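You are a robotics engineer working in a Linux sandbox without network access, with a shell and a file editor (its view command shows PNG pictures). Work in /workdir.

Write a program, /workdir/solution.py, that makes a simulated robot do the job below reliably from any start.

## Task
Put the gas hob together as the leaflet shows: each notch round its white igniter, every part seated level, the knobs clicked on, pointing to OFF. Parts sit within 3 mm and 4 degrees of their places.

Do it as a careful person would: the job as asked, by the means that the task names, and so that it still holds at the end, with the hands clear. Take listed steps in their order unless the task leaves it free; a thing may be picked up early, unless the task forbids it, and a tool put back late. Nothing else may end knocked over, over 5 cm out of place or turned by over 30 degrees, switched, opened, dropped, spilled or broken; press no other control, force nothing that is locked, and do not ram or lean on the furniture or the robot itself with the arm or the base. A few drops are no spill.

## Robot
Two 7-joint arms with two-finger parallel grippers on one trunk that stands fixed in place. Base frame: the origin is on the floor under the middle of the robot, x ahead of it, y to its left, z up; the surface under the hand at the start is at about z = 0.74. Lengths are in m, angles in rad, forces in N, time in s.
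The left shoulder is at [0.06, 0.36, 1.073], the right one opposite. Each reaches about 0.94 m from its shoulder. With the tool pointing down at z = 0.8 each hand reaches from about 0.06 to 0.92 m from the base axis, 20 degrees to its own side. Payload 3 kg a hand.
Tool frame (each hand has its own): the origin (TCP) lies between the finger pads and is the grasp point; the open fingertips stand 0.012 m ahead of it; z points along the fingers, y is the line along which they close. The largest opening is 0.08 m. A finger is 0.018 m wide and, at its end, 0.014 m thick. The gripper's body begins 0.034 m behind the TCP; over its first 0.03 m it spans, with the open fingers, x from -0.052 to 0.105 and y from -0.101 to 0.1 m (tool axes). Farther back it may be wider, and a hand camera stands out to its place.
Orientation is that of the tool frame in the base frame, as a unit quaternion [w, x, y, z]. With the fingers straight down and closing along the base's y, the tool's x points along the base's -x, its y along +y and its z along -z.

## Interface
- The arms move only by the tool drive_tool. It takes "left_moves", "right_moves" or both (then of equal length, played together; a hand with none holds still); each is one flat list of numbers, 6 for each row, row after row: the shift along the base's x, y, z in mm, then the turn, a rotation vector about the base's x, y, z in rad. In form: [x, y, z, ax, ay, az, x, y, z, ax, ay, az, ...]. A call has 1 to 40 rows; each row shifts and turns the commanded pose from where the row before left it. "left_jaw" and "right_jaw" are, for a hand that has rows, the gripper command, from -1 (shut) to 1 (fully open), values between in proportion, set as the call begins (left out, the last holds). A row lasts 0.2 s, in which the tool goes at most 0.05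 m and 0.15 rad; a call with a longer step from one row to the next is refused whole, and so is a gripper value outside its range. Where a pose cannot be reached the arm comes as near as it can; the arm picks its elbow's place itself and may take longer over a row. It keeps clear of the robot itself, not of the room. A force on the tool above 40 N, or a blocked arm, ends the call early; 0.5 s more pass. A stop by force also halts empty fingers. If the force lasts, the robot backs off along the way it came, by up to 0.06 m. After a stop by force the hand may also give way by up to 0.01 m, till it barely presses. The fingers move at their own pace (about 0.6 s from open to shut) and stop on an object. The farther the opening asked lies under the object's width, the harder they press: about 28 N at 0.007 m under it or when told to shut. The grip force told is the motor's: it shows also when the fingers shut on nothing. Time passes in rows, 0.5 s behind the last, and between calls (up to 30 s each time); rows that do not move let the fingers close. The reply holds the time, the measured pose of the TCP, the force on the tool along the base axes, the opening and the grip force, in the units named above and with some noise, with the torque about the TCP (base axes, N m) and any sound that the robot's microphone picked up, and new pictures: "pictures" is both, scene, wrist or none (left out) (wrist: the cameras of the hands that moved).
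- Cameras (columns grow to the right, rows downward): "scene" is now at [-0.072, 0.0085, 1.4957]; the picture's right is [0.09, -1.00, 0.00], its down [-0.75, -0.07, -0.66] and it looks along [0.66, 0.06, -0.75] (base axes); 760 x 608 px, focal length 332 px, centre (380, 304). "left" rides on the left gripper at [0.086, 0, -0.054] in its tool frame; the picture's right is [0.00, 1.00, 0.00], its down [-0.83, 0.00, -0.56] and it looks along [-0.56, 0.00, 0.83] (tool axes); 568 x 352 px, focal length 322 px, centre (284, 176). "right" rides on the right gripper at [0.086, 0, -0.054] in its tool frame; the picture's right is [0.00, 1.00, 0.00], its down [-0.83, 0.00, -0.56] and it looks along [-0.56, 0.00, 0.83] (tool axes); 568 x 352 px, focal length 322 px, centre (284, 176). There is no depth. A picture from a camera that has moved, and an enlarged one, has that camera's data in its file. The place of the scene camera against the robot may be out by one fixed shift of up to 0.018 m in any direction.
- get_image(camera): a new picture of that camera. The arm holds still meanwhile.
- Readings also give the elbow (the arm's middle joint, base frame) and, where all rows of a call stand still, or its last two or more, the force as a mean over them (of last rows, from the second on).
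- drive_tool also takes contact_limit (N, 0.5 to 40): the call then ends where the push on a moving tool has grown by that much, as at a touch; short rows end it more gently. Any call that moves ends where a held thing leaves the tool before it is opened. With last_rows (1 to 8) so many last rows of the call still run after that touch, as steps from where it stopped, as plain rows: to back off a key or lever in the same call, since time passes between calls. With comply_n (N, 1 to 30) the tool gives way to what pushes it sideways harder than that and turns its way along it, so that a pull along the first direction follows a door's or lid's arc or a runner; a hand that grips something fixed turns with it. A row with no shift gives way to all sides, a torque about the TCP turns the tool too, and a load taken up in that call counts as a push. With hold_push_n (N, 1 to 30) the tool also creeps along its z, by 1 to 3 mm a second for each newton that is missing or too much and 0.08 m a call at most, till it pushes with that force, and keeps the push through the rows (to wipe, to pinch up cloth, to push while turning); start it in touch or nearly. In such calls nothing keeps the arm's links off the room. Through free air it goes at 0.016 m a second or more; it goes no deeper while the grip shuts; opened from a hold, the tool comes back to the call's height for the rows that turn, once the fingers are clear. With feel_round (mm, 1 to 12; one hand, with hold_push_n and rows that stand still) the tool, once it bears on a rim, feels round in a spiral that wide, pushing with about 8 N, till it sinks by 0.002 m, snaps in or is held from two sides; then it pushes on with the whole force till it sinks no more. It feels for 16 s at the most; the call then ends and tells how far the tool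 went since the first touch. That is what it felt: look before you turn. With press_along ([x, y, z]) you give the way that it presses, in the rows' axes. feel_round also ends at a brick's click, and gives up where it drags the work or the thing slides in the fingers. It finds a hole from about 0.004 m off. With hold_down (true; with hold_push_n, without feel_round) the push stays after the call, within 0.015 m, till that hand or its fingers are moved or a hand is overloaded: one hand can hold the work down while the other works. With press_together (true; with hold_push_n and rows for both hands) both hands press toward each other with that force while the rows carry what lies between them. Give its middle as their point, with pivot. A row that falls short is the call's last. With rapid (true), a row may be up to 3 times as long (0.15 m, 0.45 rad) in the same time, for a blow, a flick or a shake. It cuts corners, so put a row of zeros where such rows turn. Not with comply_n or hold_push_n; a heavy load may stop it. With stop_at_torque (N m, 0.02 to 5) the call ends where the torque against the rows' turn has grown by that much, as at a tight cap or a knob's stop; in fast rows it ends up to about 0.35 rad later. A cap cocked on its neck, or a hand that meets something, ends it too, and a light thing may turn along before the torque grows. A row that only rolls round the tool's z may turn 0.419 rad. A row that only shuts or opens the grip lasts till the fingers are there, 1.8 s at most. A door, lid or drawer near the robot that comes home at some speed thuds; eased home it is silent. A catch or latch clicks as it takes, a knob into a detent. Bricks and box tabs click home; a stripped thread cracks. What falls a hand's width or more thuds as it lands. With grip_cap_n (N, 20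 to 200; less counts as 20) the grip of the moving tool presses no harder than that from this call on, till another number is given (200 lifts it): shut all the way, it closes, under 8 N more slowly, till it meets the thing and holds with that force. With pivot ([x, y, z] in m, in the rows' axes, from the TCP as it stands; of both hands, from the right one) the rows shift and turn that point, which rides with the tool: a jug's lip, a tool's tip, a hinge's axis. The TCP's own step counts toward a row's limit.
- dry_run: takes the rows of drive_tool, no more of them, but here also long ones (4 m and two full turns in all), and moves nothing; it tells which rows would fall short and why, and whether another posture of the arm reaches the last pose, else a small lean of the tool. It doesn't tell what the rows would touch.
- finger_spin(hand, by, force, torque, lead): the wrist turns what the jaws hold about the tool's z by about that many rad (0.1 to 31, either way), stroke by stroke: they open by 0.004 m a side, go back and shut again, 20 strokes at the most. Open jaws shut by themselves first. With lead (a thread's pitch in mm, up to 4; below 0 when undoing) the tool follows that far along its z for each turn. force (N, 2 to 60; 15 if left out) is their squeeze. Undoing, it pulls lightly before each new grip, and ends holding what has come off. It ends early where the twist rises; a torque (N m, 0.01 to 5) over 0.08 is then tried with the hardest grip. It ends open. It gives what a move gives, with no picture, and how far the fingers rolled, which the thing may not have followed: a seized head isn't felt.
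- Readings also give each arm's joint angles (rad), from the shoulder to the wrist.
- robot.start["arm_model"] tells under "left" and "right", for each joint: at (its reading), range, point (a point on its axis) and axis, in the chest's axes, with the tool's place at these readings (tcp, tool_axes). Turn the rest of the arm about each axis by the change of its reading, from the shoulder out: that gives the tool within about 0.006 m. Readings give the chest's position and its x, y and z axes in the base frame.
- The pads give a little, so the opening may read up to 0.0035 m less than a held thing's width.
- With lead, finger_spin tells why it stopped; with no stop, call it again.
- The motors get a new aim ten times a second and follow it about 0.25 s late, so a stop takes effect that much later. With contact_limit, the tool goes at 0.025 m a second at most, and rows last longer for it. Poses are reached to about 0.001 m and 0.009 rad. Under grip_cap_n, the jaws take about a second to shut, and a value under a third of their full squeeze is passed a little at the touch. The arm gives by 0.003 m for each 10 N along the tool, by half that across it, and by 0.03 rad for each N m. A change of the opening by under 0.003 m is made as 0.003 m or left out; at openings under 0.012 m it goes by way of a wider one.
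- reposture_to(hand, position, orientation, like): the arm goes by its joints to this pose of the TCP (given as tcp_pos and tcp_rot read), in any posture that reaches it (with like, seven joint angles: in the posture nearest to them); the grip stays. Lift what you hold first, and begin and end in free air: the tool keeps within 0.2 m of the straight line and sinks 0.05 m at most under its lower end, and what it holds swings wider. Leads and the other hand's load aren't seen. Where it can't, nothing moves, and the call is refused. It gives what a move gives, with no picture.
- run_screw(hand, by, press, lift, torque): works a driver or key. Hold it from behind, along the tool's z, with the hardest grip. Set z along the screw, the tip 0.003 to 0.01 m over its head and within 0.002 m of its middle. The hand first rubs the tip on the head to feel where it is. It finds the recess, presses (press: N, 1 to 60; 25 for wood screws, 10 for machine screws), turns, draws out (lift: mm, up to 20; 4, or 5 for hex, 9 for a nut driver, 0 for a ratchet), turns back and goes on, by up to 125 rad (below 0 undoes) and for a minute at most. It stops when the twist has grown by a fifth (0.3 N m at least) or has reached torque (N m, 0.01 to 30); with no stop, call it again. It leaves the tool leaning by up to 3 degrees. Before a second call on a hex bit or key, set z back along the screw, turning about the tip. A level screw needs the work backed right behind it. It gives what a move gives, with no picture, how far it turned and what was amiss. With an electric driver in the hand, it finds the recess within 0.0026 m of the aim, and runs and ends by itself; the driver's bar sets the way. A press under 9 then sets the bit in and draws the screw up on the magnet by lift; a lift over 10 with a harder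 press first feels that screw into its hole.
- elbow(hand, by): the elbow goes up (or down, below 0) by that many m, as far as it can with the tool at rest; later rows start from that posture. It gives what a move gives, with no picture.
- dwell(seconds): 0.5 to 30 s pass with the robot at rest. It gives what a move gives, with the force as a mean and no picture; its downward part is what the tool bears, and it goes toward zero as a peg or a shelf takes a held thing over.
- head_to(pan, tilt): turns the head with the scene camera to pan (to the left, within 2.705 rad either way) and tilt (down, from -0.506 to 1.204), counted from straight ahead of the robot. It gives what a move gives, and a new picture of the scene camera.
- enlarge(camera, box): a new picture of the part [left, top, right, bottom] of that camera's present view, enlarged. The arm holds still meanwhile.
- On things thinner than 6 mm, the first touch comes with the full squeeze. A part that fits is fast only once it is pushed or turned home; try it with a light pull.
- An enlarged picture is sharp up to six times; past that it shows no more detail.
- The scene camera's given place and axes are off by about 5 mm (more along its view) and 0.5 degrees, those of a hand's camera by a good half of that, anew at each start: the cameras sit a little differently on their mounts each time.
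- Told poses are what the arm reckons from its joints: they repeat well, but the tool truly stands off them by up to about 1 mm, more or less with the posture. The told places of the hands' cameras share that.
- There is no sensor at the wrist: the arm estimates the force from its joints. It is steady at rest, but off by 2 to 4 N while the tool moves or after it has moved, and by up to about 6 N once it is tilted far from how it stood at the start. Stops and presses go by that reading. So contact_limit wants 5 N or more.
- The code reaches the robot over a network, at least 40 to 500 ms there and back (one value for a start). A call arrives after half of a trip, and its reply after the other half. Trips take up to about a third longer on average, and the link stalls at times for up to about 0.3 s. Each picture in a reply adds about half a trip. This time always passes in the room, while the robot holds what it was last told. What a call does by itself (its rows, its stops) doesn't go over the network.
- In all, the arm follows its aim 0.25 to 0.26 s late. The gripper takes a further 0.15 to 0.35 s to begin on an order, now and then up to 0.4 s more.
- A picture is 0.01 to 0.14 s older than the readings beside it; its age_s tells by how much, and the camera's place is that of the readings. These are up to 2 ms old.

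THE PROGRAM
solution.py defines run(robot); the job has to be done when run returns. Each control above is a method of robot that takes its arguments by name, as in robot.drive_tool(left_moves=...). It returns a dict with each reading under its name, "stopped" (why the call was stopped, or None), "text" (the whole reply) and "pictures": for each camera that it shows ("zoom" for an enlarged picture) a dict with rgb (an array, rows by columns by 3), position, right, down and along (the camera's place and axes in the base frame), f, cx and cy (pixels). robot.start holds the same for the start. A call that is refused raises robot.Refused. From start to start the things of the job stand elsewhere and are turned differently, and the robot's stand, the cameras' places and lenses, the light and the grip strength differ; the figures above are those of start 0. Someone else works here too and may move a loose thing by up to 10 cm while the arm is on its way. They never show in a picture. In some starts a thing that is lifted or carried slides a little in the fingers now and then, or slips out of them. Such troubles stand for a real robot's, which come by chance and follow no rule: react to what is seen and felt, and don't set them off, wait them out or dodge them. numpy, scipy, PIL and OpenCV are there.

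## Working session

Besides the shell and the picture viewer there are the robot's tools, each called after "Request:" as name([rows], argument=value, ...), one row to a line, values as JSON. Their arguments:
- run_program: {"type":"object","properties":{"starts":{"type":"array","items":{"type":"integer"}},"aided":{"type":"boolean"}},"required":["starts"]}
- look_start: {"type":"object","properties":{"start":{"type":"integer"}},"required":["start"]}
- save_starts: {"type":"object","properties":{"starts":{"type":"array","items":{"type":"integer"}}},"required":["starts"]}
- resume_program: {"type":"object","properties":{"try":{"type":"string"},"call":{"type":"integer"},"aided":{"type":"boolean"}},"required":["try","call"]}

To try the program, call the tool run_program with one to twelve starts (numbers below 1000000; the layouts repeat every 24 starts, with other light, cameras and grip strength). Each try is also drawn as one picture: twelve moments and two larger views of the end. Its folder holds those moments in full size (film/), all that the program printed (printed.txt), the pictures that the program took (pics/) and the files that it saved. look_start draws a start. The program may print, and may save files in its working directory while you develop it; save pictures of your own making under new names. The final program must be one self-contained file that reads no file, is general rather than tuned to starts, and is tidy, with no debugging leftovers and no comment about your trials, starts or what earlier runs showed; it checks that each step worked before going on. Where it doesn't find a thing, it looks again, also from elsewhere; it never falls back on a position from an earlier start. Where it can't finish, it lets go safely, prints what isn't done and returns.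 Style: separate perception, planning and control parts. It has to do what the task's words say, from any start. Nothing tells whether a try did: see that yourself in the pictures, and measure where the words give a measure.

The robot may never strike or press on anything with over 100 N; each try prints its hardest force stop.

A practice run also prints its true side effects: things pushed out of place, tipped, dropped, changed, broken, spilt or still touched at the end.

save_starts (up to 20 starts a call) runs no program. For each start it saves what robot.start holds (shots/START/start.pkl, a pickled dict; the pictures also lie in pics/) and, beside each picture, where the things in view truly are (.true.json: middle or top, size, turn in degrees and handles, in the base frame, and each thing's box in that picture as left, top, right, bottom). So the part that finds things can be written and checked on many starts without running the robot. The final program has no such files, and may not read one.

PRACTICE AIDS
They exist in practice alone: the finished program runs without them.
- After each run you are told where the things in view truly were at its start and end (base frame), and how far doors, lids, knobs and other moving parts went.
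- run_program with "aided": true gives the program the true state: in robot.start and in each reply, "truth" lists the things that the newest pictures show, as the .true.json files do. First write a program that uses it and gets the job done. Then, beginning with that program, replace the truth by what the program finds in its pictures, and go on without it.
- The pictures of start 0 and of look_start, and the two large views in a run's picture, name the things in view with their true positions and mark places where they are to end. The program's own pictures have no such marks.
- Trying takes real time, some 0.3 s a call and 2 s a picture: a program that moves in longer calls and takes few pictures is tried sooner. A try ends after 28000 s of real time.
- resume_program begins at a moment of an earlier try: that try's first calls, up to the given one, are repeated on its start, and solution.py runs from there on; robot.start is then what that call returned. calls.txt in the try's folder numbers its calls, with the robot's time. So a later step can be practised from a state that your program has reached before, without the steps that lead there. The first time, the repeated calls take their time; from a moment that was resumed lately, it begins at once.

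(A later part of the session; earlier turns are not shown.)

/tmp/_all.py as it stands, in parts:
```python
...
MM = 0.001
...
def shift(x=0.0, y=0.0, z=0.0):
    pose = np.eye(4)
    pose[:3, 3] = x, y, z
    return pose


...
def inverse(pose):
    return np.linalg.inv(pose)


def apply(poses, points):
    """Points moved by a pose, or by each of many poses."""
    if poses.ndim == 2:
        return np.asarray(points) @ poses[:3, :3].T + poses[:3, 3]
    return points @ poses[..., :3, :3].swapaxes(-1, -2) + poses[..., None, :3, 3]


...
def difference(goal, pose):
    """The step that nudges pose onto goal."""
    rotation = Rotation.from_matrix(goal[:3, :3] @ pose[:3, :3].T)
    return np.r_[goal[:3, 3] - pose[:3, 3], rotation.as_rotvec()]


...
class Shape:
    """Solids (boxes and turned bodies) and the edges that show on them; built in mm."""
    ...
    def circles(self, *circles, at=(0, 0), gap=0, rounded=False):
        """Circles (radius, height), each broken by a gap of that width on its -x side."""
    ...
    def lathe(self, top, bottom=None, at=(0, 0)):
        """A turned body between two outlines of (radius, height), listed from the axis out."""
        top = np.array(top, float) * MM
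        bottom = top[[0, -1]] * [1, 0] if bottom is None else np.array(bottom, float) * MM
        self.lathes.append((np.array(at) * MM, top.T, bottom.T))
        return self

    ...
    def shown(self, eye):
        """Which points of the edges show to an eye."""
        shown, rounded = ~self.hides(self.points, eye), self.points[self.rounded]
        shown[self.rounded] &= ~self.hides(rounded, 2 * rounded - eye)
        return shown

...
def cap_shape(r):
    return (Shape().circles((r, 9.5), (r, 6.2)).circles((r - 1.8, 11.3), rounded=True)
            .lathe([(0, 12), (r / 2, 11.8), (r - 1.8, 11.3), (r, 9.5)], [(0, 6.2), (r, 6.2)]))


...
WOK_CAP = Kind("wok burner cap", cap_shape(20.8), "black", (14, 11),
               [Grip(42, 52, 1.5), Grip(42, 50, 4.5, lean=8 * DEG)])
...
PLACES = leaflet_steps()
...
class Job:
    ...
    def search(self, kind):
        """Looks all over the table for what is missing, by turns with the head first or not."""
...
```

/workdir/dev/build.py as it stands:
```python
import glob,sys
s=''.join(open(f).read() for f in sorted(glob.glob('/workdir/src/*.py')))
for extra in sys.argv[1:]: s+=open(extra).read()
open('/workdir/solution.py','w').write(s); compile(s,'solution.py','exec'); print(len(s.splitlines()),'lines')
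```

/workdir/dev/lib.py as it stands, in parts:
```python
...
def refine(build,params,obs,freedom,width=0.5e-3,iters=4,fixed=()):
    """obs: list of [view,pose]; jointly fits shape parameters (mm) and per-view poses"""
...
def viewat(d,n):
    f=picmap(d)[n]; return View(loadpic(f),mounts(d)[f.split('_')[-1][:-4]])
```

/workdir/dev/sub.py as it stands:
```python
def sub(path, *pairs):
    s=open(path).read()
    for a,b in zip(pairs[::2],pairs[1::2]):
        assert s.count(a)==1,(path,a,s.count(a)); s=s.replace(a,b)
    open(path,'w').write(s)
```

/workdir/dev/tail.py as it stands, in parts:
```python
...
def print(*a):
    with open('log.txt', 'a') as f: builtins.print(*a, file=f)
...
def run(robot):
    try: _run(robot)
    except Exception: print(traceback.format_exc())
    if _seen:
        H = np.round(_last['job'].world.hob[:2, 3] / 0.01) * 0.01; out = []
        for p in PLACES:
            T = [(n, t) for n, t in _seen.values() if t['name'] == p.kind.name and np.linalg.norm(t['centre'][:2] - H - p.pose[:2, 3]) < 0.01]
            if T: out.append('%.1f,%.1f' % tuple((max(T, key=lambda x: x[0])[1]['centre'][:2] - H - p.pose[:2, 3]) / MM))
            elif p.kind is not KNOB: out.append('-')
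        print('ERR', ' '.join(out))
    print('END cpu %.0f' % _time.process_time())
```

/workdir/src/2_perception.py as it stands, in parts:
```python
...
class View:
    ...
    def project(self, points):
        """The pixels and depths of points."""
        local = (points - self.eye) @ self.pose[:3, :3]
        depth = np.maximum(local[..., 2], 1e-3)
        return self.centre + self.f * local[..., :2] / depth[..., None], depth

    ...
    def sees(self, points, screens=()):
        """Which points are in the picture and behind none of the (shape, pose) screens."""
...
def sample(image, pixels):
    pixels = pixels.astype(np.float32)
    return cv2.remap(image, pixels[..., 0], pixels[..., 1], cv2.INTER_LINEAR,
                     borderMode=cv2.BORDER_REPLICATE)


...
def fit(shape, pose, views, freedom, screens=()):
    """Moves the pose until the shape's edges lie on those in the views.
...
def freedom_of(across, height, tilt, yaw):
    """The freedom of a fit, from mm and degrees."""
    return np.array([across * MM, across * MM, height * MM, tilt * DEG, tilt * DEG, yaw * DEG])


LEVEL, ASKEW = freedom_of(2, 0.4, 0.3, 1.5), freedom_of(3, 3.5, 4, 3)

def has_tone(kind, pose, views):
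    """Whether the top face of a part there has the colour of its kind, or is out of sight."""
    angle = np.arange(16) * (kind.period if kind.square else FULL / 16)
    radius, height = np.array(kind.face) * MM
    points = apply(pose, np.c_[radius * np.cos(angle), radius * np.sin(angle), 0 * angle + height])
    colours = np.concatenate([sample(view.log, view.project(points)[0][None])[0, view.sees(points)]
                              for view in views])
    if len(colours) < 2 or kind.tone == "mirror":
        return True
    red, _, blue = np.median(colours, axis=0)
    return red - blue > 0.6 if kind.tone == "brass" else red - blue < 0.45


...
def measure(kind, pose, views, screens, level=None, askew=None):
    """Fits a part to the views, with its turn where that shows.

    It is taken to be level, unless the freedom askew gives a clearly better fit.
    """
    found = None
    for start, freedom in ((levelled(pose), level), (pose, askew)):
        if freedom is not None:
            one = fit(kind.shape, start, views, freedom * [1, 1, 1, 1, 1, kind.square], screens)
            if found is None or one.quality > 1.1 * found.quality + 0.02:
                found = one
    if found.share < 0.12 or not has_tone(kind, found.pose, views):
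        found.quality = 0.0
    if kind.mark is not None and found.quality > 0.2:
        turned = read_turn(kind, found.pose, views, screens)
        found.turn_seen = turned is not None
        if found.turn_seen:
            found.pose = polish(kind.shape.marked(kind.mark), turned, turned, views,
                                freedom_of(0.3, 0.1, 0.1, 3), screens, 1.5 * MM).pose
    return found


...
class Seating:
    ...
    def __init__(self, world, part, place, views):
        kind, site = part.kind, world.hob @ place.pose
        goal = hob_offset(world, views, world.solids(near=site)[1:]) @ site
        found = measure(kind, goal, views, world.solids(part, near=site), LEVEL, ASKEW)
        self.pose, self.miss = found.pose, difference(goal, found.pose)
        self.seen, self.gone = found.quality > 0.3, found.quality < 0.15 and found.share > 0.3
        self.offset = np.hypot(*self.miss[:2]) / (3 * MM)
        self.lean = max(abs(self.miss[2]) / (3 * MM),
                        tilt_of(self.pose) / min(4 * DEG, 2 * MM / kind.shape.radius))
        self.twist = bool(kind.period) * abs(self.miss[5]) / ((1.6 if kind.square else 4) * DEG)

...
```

View /tmp/k.png

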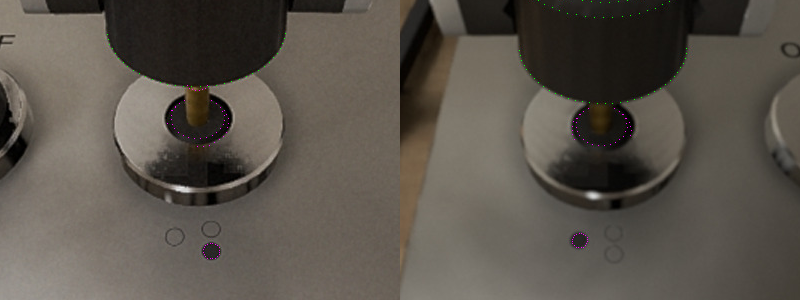

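```bash
cd /workdir; cat > dev/stats.py <<'E'
import glob,re,sys,collections,numpy as np
np.set_printoptions(precision=1,suppress=True,linewidth=200)
D=collections.defaultdict(list)
for f in [f for p in sys.argv[2:] for f in glob.glob(f'/workdir/runs/{p}_*/log.txt')]:
    for l in open(f):
        m=re.search(r'seated '+sys.argv[1]+r' (\S+) q(\S+) .* d (\S+) (\S+) (\S+) (\S+) (\S+) (\S+)',l)
        if m: D[m[1]].append([float(x) for x in m.groups()[1:]])
for k,v in D.items():
    v=np.array(v); s=lambda x:np.sort(x)[-3:]
    print('%-20s n%d qmin %s off %s z %s tilt %s yaw %s'%(k,len(v),np.sort(v[:,0])[:3]*100,s(np.hypot(v[:,1],v[:,2])),s(abs(v[:,3])),s(np.hypot(v[:,4],v[:,5])),s(abs(v[:,6]))))
E
python3 dev/stats.py confirm 022 023; echo; python3 dev/stats.py review 022 023
```

```text
wok_burner_base      n16 qmin [48. 51. 53.] off [0.7 0.8 1. ] z [0.3 0.3 0.4] tilt [0.1 0.1 0.2] yaw [ 9.7 10.3 10.3]
large_burner_crown   n13 qmin [44. 44. 51.] off [0.9 0.9 0.9] z [0.3 0.3 0.4] tilt [0.1 0.1 0.1] yaw [0.3 0.4 0.5]
small_burner_crown   n13 qmin [42. 48. 50.] off [0.9 1.1 1.1] z [0.3 0.3 0.3] tilt [0.1 0.1 0.1] yaw [0.5 0.5 0.5]
brass_flame_ring     n13 qmin [66. 67. 69.] off [0.7 0.7 0.8] z [0.7 0.7 0.8] tilt [0.2 0.2 0.2] yaw [0. 0. 0.]
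brass_inner_crown    n13 qmin [62. 62. 63.] off [1.3 1.4 1.5] z [0.1 0.3 0.3] tilt [0.1 0.1 0.1] yaw [0. 0. 0.]
black_ring_cap       n13 qmin [49. 51. 52.] off [1.1 1.2 1.2] z [1.1 1.2 1.2] tilt [0.2 0.2 0.2] yaw [0. 0. 0.]
wok_burner_cap       n18 qmin [52. 53. 55.] off [1.6 1.6 1.7] z [1.3 1.4 1.4] tilt [1.9 2.  2.4] yaw [0. 0. 0.]
large_burner_cap     n14 qmin [70. 73. 76.] off [1.  1.3 1.6] z [0.2 0.3 0.4] tilt [0.1 0.1 0.1] yaw [0. 0. 0.]
small_burner_cap     n13 qmin [76. 77. 78.] off [1.1 1.3 1.4] z [0.2 0.3 0.3] tilt [0.1 0.1 0.1] yaw [0. 0. 0.]
knob_bezel           n39 qmin [47. 48. 50.] off [1. 1. 1.] z [0.3 0.3 0.3] tilt [0.1 0.1 0.2] yaw [0. 0. 0.]
control_knob         n43 qmin [45. 46. 52.] off [0.6 0.6 0.6] z [0.2 0.4 0.6] tilt [0.1 0.2 0.2] yaw [ 7.5 12.7 13. ]
large_pan_support    n13 qmin [63. 65. 65.] off [0.7 0.8 1.4] z [1.  1.1 1.1] tilt [0.1 0.1 0.1] yaw [0.2 0.2 0.3]
small_pan_support    n26 qmin [53. 59. 60.] off [1.3 1.7 1.7] z [1.2 1.3 1.8] tilt [0.1 0.1 0.2] yaw [0.3 0.4 0.4]
coffee_pot_ring      n13 qmin [53. 54. 54.] off [1.4 1.8 1.8] z [0.6 0.8 0.8] tilt [0.4 0.5 0.5] yaw [0.7 0.8 1. ]

wok_burner_base      n13 qmin [48. 51. 54.] off [0.7 0.7 1. ] z [0.3 0.3 0.4] tilt [0.1 0.1 0.2] yaw [0.6 0.7 1.5]
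large_burner_crown   n13 qmin [44. 44. 51.] off [0.9 0.9 0.9] z [0.3 0.3 0.4] tilt [0.1 0.1 0.1] yaw [0.3 0.4 0.5]
small_burner_crown   n13 qmin [42. 48. 50.] off [0.9 1.1 1.1] z [0.3 0.3 0.3] tilt [0.1 0.1 0.1] yaw [0.5 0.5 0.5]
brass_flame_ring     n26 qmin [66. 67. 68.] off [0.8 1.  1.1] z [0.8 0.8 0.8] tilt [0.3 0.3 0.3] yaw [0. 0. 0.]
brass_inner_crown    n28 qmin [ 0.  0. 54.] off [1.9 2.  2. ] z [0.2 0.3 0.3] tilt [0.1 0.1 0.1] yaw [0. 0. 0.]
black_ring_cap       n53 qmin [45. 49. 49.] off [1.5 1.5 1.6] z [1.1 1.2 1.2] tilt [0.3 0.3 0.4] yaw [0. 0. 0.]
wok_burner_cap       n39 qmin [42. 50. 50.] off [1.4 1.4 1.7] z [1.4 1.7 2.1] tilt [2.4 2.4 2.7] yaw [0. 0. 0.]
large_burner_cap     n40 qmin [60. 62. 62.] off [1.4 1.5 2.7] z [0.4 0.5 0.6] tilt [0.1 0.1 9.1] yaw [0.  0.  0.2]
small_burner_cap     n52 qmin [38. 39. 43.] off [2.  2.1 2.5] z [0.3 0.4 1.7] tilt [0.1 0.1 0.2] yaw [0. 0. 0.]
knob_bezel           n118 qmin [38. 39. 41.] off [1.3 1.4 1.6] z [0.3 0.3 0.4] tilt [0.1 0.2 0.2] yaw [0. 0. 0.]
control_knob         n78 qmin [51. 52. 52.] off [0.8 0.8 0.9] z [0.1 0.1 0.2] tilt [0.1 0.2 0.6] yaw [1.1 1.2 1.2]
large_pan_support    n26 qmin [61. 63. 63.] off [0.9 0.9 1.4] z [1.1 1.1 1.3] tilt [0.1 0.2 0.2] yaw [0.2 0.3 0.3]
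small_pan_support    n39 qmin [53. 56. 59.] off [1.5 1.6 1.7] z [1.2 1.3 1.8] tilt [0.2 0.2 0.2] yaw [0.4 0.4 0.5]
coffee_pot_ring      n26 qmin [47. 52. 53.] off [1.5 1.8 1.8] z [0.6 0.8 0.8] tilt [0.4 0.5 0.5] yaw [1.  1.  1.2]
```

```bash
cd /workdir; cat >> dev/stats.py <<'E'
if os.environ.get('MEAN'):
    for k,v in D.items(): print('%-20s'%k,np.median(v,0)[1:],np.std(v,0)[1:])
E
sed -i 's/^import glob/import os,glob/' dev/stats.py; MEAN=1 python3 dev/stats.py confirm 022 023 | tail -14; grep -h "seated .* wok_burner_cap" runs/023_start1[1-4]/log.txt | cut -c5-130; grep -h -A4 "review brass_inner_crown q0.00" runs/02[23]*/log.txt | grep review| cut -c1-140
```

```text
wok_burner_base      [-0.2  0.1 -0.2  0.   0.  -0.2] [0.4 0.4 0.1 0.  0.1 4. ]
large_burner_crown   [-0.5 -0.3 -0.3 -0.1  0.   0. ] [0.4 0.4 0.1 0.  0.  0.2]
small_burner_crown   [-0.4 -0.3 -0.1  0.   0.  -0.1] [0.3 0.4 0.1 0.  0.  0.3]
brass_flame_ring     [-0.3 -0.1 -0.7  0.1  0.1  0. ] [0.2 0.4 0.1 0.1 0.1 0. ]
brass_inner_crown    [-0.9 -0.2 -0.1  0.   0.   0. ] [0.5 0.3 0.1 0.  0.  0. ]
black_ring_cap       [-0.6 -0.2 -1.   0.1  0.1  0. ] [0.4 0.4 0.1 0.1 0.  0. ]
wok_burner_cap       [-0.5  0.1  0.2  0.1 -0.2  0. ] [0.5 1.  0.5 0.3 0.8 0. ]
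large_burner_cap     [-0.3 -0.2 -0.1  0.   0.   0. ] [0.5 0.5 0.1 0.  0.  0. ]
small_burner_cap     [-0.2 -0.1 -0.1  0.   0.   0. ] [0.5 0.4 0.2 0.  0.  0. ]
knob_bezel           [-0.5 -0.2 -0.1  0.   0.   0. ] [0.3 0.4 0.1 0.1 0.1 0. ]
control_knob         [ 0.4  0.   0.1  0.  -0.1 -0.1] [0.1 0.2 0.1 0.1 0.1 3. ]
large_pan_support    [ 0.3  0.1 -0.8  0.   0.   0. ] [0.3 0.3 0.2 0.  0.1 0.2]
small_pan_support    [-0.1 -0.1 -0.8  0.  -0.1  0.1] [0.5 0.6 0.3 0.1 0.1 0.2]
coffee_pot_ring      [-0.7 -0.1 -0.5 -0.2  0.2  0.3] [0.7 0.4 0.2 0.1 0.1 0.4]
[184] seated confirm wok_burner_cap q0.65 (0.55 0.65) s0.71 d 0.2 -1.6 1.3 0.2 -1.3 -0.0 | f-t -2.2 -0.9 1.8 t0 z[0.811, 0.823
[195] seated confirm wok_burner_cap q0.67 (0.58 0.67) s0.71 d -0.1 -0.4 0.9 0.4 -1.6 0.0 | f-t -1.2 -1.7 1.3 t0 z[0.811, 0.823
[195] seated review wok_burner_cap q0.67 (0.58 0.67) s0.71 d -0.1 -0.4 0.9 0.4 -1.6 0.0 | f-t -1.2 -1.7 1.3 t0 z[0.811, 0.823]
[445] seated review wok_burner_cap q0.54 (0.54 0.59) s0.71 d -0.1 -0.5 0.0 0.0 0.0 -0.0 | f-t -1.2 -1.5 0.5 t0 z[0.811, 0.823]
[513] seated review wok_burner_cap q0.61 (0.52 0.61) s0.70 d -0.6 -0.7 1.7 0.3 -1.0 -0.0 | f-t -2.1 -1.8 2.3 t0 z[0.811, 0.823
[192] seated confirm wok_burner_cap q0.64 (0.53 0.64) s0.70 d -0.8 0.3 1.4 0.7 -1.3 0.0 | f-t -1.4 0.7 1.9 t0 z[0.811, 0.823]
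[192] seated review wok_burner_cap q0.64 (0.53 0.64) s0.70 d -0.8 0.3 1.4 0.7 -1.3 0.0 | f-t -1.4 0.7 1.9 t0 z[0.811, 0.823]
[385] seated review wok_burner_cap q0.57 (0.57 0.59) s0.71 d -0.5 1.2 0.1 -0.1 -0.0 0.0 | f-t -1.3 1.1 0.6 t0 z[0.811, 0.823]
[451] seated review wok_burner_cap q0.60 (0.47 0.60) s0.67 d -0.6 0.8 1.0 0.4 -2.0 -0.0 | f-t -1.6 1.0 1.3 t0 z[0.811, 0.823]
[219] seated confirm wok_burner_cap q0.58 (0.58 0.59) s0.70 d 0.0 1.6 0.1 -0.0 -0.0 0.0 | f-t -0.7 -0.6 -0.1 t0 z[0.811, 0.823
[230] seated confirm wok_burner_cap q0.65 (0.65 0.65) s0.70 d -0.9 0.4 0.1 0.0 -0.0 0.0 | f-t -0.6 0.1 -0.2 t0 z[0.811, 0.823]
[230] seated review wok_burner_cap q0.65 (0.65 0.65) s0.70 d -0.9 0.4 0.1 0.0 -0.0 0.0 | f-t -0.6 0.1 -0.2 t0 z[0.811, 0.823]
[495] seated review wok_burner_cap q0.64 (0.64 0.64) s0.71 d -0.9 0.5 0.0 0.0 -0.0 -0.0 | f-t -0.6 0.3 -0.0 t0 z[0.811, 0.823]
[561] seated review wok_burner_cap q0.58 (0.58 0.65) s0.67 d -0.7 0.5 0.2 0.0 -0.2 -0.0 | f-t -0.6 0.1 0.1 t0 z[0.811, 0.823]
[187] seated confirm wok_burner_cap q0.66 (0.58 0.66) s0.71 d -0.1 -0.2 0.5 1.2 -2.1 -0.0 | f-t -1.0 -0.6 0.8 t0 z[0.811, 0.82
[187] seated review wok_burner_cap q0.66 (0.58 0.66) s0.71 d -0.1 -0.2 0.5 1.2 -2.1 -0.0 | f-t -1.0 -0.6 0.8 t0 z[0.811, 0.823
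[377] seated review wok_burner_cap q0.56 (0.56 0.57) s0.71 d -0.4 -0.7 -0.0 -0.0 0.1 -0.0 | f-t -1.4 -1.0 0.4 t0 z[0.811, 0.82
[442] seated review wok_burner_cap q0.64 (0.52 0.64) s0.70 d -0.1 -0.6 1.2 0.9 -2.0 -0.0 | f-t -1.4 -1.0 1.6 t0 z[0.811, 0.823
    [230] seated review brass_inner_crown q0.00 (0.71 0.72) s0.25 d 0.1 1.3 -0.0 -0.1 0.1 -0.0 | f-t 0.7 0.1 0.3 t0 z[0.798, 0.817]
    [234] seated review brass_inner_crown q0.00 (0.71 0.71) s0.23 d -0.2 1.3 -0.1 -0.1 0.1 -0.0 | f-t 0.6 0.1 0.3 t0 z[0.798, 0.817]
```

```bash
cd /workdir; sed -n 50,100p dev/lib.py; python3 - <<'E'
import cv2,numpy as np,glob
exec(open('/workdir/dev/lib.py').read())
ims=[]
for d,n,H in (('023_start11',195,0.1),('023_start12',192,0.2),('023_start14',187,0.15)):
    v=viewat('/workdir/runs/'+d,n); p=shift(0.67 if H==0.15 else 0.62,H,0.78)@PLACES[6].pose
    c=np.rint(v.project(apply(p,[0,0,0.008]))[0]).astype(int)
    im=(255*(v.rgb[:,:,::-1]/255.)**0.55).astype(np.uint8)[c[1]-65:c[1]+65,c[0]-65:c[0]+65]
    ims.append(cv2.resize(im,None,fx=3,fy=3,interpolation=cv2.INTER_CUBIC)[::-1,::-1])
cv2.imwrite('/tmp/k.png',np.hstack(ims))
E
```

```text
    return {l.split()[1]:nudged(np.eye(4),np.array(l.split()[2:8],float)*freedom_of(1,1,1,1)) for l in L[:2]}
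def toolof(v):
    R=np.c_[[0,1,0],[-.83,0,-.56],[-.56,0,.83]]; cam=shift(.086,0,-.054); cam[:3,:3]=R/np.linalg.norm(R,axis=0); return v.told@inverse(cam)
def handviews(d):
    M=mounts(d)
    for f in sorted(glob.glob(d+'/pics/*_left.png')+glob.glob(d+'/pics/*_right.png')):
        yield f,View(loadpic(f),M[f.split('_')[-1][:-4]])
def picmap(d):
    calls=[int(l.split()[0]) for l in open(d+'/calls.txt') if l.split()[-1] in ('get_image','enlarge','head_to')]
    return dict(zip(calls,[f for f in sorted(glob.glob(d+'/pics/*.png'),key=lambda f:int(os.path.basename(f).split('_')[0])) if '/000_' not in f]))
def viewat(d,n):
    f=picmap(d)[n]; return View(loadpic(f),mounts(d)[f.split('_')[-1][:-4]])Traceback (most recent call last):
  File "<stdin>", line 5, in <module>
  File "<string>", line 61, in viewat
  File "<string>", line 50, in mounts
ValueError: could not convert string to float: 'row'
```

View /tmp/k.png

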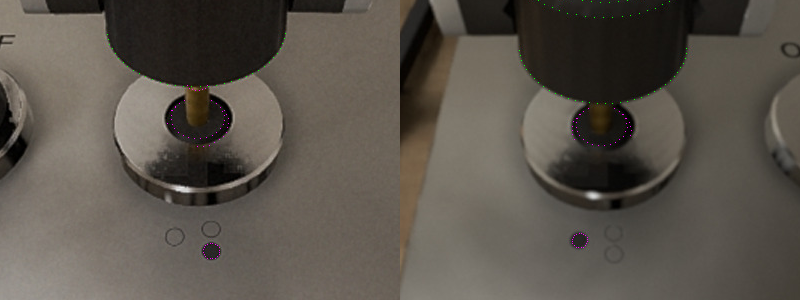

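```bash
cd /workdir; sed -i "s/for l in L\[:2\]}/for l in L if l.startswith('calib')}/" dev/lib.py; python3 - <<'E'
import cv2,numpy as np,glob
exec(open('/workdir/dev/lib.py').read())
ims=[]
for d,n,H in (('023_start11',195,0.1),('023_start12',192,0.2),('023_start14',187,0.15)):
    v=viewat('/workdir/runs/'+d,n); p=shift(0.67 if H==0.15 else 0.62,H,0.78)@PLACES[6].pose
    c=np.rint(v.project(apply(p,[0,0,0.008]))[0]).astype(int)
    im=(255*(v.rgb[:,:,::-1]/255.)**0.55).astype(np.uint8)[c[1]-65:c[1]+65,c[0]-65:c[0]+65]
    ims.append(cv2.resize(im,None,fx=3,fy=3,interpolation=cv2.INTER_CUBIC)[::-1,::-1])
cv2.imwrite('/tmp/k2.png',np.hstack(ims))
E
```

```text
(no output)
```

View /tmp/k2.png

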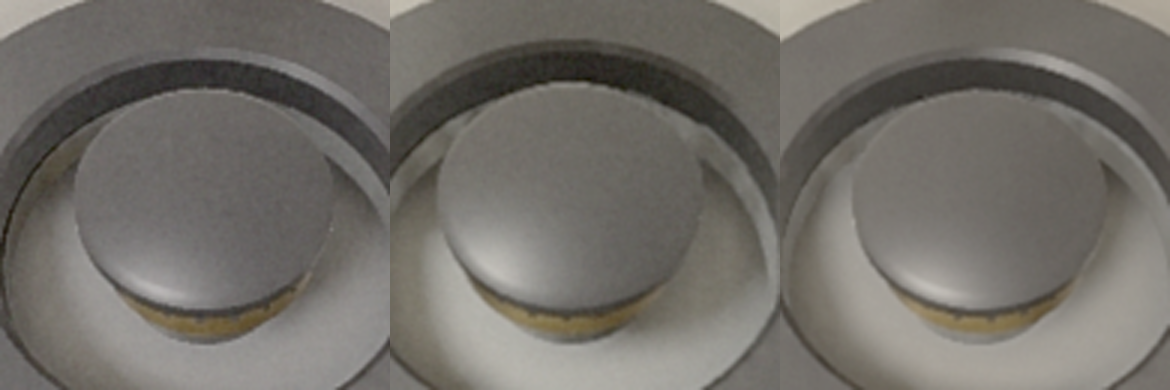

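```bash
cd /workdir; cat > dev/refit.py <<'E'
exec(open('/workdir/dev/lib.py').read())
import re
def seated_obs(name,runs,place):
    obs=[]
    for d in [d for r in runs for d in sorted(glob.glob(f'/workdir/runs/{r}_*'))]:
        L=open(d+'/log.txt').read().split('\n'); cal=[l for l in L if l.startswith('calib')]
        if len(cal)<2: continue
        c=np.mean([[float(x) for x in l.split('|')[1].split()[:3]] for l in cal],0)*MM
        for k,l in enumerate(L):
            m=re.search(r'\[(\d+)\] seated confirm '+name,l)
            if m:
                v=viewat(d,int(m[1])); hob=shift(*c); dd=np.array(L[k-1].split(' d ')[1].split()[:3],float)*MM
                e=np.array(l.split(' d ')[1].split()[:2],float)*MM
                obs.append([v,shift(*dd)@shift(*e)@hob@place.pose])
    return obs
if __name__=='__main__':
  for name,pl,r in (('wok_burner_cap',PLACES[6],20.8),('large_burner_cap',PLACES[7],33.8),('small_burner_cap',PLACES[8],26.8)):
    obs=seated_obs(name,['022','023'],pl)
    def build(r,zb,zt,r2,rr,zr):
        return (Shape().circles((r2, zt), (r, zb)).circles((rr, zr), rounded=True).lathe([(0, 12), (r / 2, 11.8), (rr, zr), (r2, zt)], [(0, zb), (r2, zb)]))
    P=dict(r=r,zb=6.2,zt=9.5,r2=r,rr=r-1.8,zr=11.3)
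    P=refine(build,P,obs,freedom_of(1,0.1,0.05,0.01),iters=5)
    old=cap_shape(r); new=build(**P)
    for S in (old,new):
        F=[(fit(S,p,[v],LEVEL*[1,1,1,1,1,0]),fit(S,p,[v],ASKEW*[1,1,1,1,1,0]),p) for v,p in obs]
        print(np.mean([[a.quality,b.quality,*(difference(b.pose,p)/freedom_of(1,1,1,1))[:5]] for a,b,p in F],0).round(2), np.std([(difference(b.pose,p)/freedom_of(1,1,1,1))[:5] for a,b,p in F],0).round(2))
E
python3 dev/refit.py
```

```text
r=20.35(3.00) zb=5.95(3.00) zt=9.97(0.36) r2=20.91(0.07) rr=19.82(0.34) zr=12.13(0.56)
[ 0.57  0.63  0.07  0.02  1.06  0.38 -1.66] [0.24 0.09 0.35 0.67 1.24]
[ 0.61  0.63  0.07  0.05  0.02  0.59 -0.2 ] [0.39 0.1  0.28 0.58 1.41]
r=33.58(0.14) zb=5.73(0.38) zt=9.46(0.30) r2=33.76(0.08) rr=32.96(0.47) zr=10.38(0.49)
[ 0.81  0.8   0.07 -0.05 -0.02  0.43 -0.05] [1.4  0.24 0.57 0.85 3.18]
[ 0.82  0.82 -0.03 -0.02  0.02  0.2  -0.02] [0.08 0.04 0.19 0.44 0.26]
r=26.70(0.42) zb=5.18(0.60) zt=8.82(0.28) r2=26.97(0.07) rr=25.33(0.75) zr=10.36(0.63)
[ 0.83  0.83 -0.12 -0.   -0.08  0.03 -0.09] [0.39 0.09 0.45 0.75 0.18]
[ 0.83  0.83  0.14  0.03 -0.    0.06 -0.07] [0.23 0.06 0.28 0.75 0.19]
```

```bash
cd /workdir; python3 - <<'E'
import glob,re,collections,numpy as np
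np.set_printoptions(precision=2,suppress=True)
D=collections.defaultdict(list)
for f in glob.glob('runs/02[23]_*/log.txt'):
    hob=None
    L=open(f).read().split('\n'); cal=[l for l in L if l.startswith('calib')]
    if len(cal)<2: continue
    c=np.mean([[float(x) for x in l.split('|')[1].split()[:3]] for l in cal],0); c-=np.round(c/10)*10
    for k,l in enumerate(L):
        m=re.search(r'seated confirm (\S+) .*f-t (\S+) (\S+) (\S+)',l)
        if m and 'target hob' in L[k-1]:
            dd=np.array(L[k-1].split(' d ')[1].split()[:3],float); e=np.array(m.groups()[1:],float)-dd-c
            if abs(e).max()<8: D[m[1]].append(e)
for k,v in D.items(): print('%-20s'%k,len(v),np.median(v,0),np.std(v,0))
E
python3 - <<'E'
exec(open('/workdir/dev/refit.py').read().split("if __name__")[0])
obs=seated_obs('wok_burner_cap',['023'],PLACES[6])[1:4]; ims=[]
for v,p in obs:
    p=fit(WOK_CAP.shape,p,[v],LEVEL*[1,1,1,1,1,0]).pose
    c=np.rint(v.project(apply(p,[0,0,0.008]))[0]).astype(int); v.rgb=(255*(v.rgb/255.)**0.55).astype(np.uint8)
    im=cv2.resize(v.rgb[:,:,::-1],None,fx=4,fy=4,interpolation=cv2.INTER_CUBIC); S=WOK_CAP.shape
    P=apply(p,S.points)[S.shown(apply(inverse(p),v.eye))]
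    for u,w in np.rint((v.project(P)[0]+.5)*4-.5).astype(int): im[w:w+2,u:u+2]=(0,255,0)
    ims.append(im[4*(c[1]-50):4*(c[1]+50),4*(c[0]-50):4*(c[0]+50)][::-1,::-1])
cv2.imwrite('/tmp/k2.png',np.hstack(ims))
E
```

```text
wok_burner_base      16 [ 0.7  0.1 -0.2] [0.32 0.3  0.08]
large_burner_crown   13 [ 0.35 -0.05 -0.25] [0.35 0.33 0.08]
small_burner_crown   13 [ 0.4   0.   -0.15] [0.35 0.31 0.1 ]
brass_flame_ring     13 [ 0.3  -0.35 -0.7 ] [0.42 0.42 0.09]
brass_inner_crown    13 [-0.2 -0.3  0.4] [0.4  0.23 0.08]
black_ring_cap       13 [0.1 0.1 1. ] [0.37 0.26 0.13]
wok_burner_cap       18 [-0.45 -0.4   0.22] [0.47 0.53 0.55]
large_burner_cap     14 [-0.1 -0.1 -0.1] [0.49 0.38 0.12]
small_burner_cap     13 [ 0.05  0.05 -0.1 ] [0.44 0.35 0.19]
knob_bezel           39 [ 0.3   0.1  -0.15] [0.4  0.51 0.12]
large_pan_support    13 [-0.2  -0.1  -1.35] [0.42 0.31 0.15]
small_pan_support    26 [-0.22  0.05 -1.38] [0.53 0.48 0.31]
coffee_pot_ring      13 [ 0.2  -0.   -0.35] [0.52 0.42 0.26]
control_knob         1 [ 0.8  0.5 -0.6] [0. 0. 0.]
```

View /tmp/k2.png

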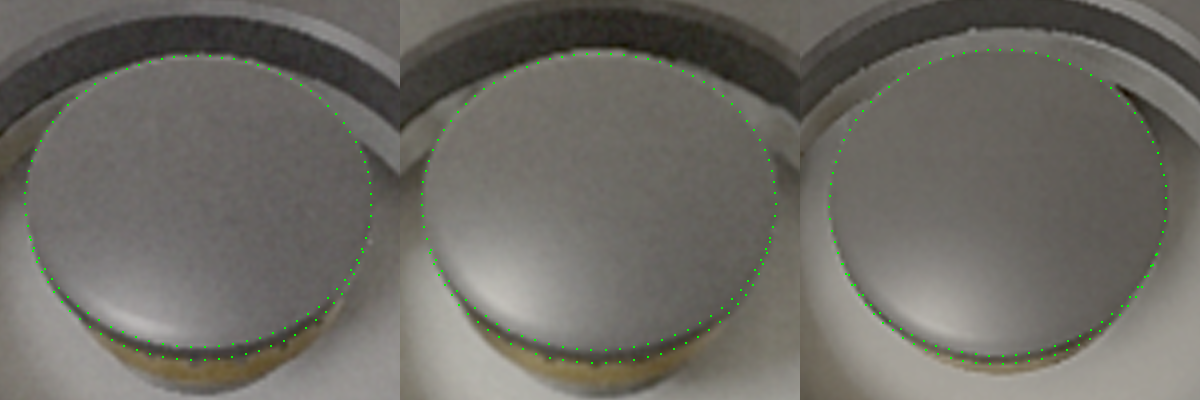

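```bash
cd /workdir; python3 - <<'E'
exec(open('dev/sub.py').read())
sub('src/2_perception.py',
'def has_tone(kind, pose, views):','def has_tone(kind, pose, views, screens):',
'''    colours = np.concatenate([sample(view.log, view.project(points)[0][None])[0, view.sees(points)]
                              for view in views])
''','''    colours = np.concatenate([
        sample(view.log, view.project(points)[0][None])[0, view.sees(points, screens)]
        for view in views])
''',
'not has_tone(kind, found.pose, views):','not has_tone(kind, found.pose, views, screens):',
'(1.6 if kind.square else 4)','(1.6 if kind.square else 3)')
sub('dev/tail.py',"print('END cpu %.0f' % _time.process_time())","import resource; print('END cpu %.0f mem %d' % (_time.process_time(), resource.getrusage(0).ru_maxrss // 1024))")
E
python3 dev/build.py dev/tail.py
```

```text
1971 lines
```

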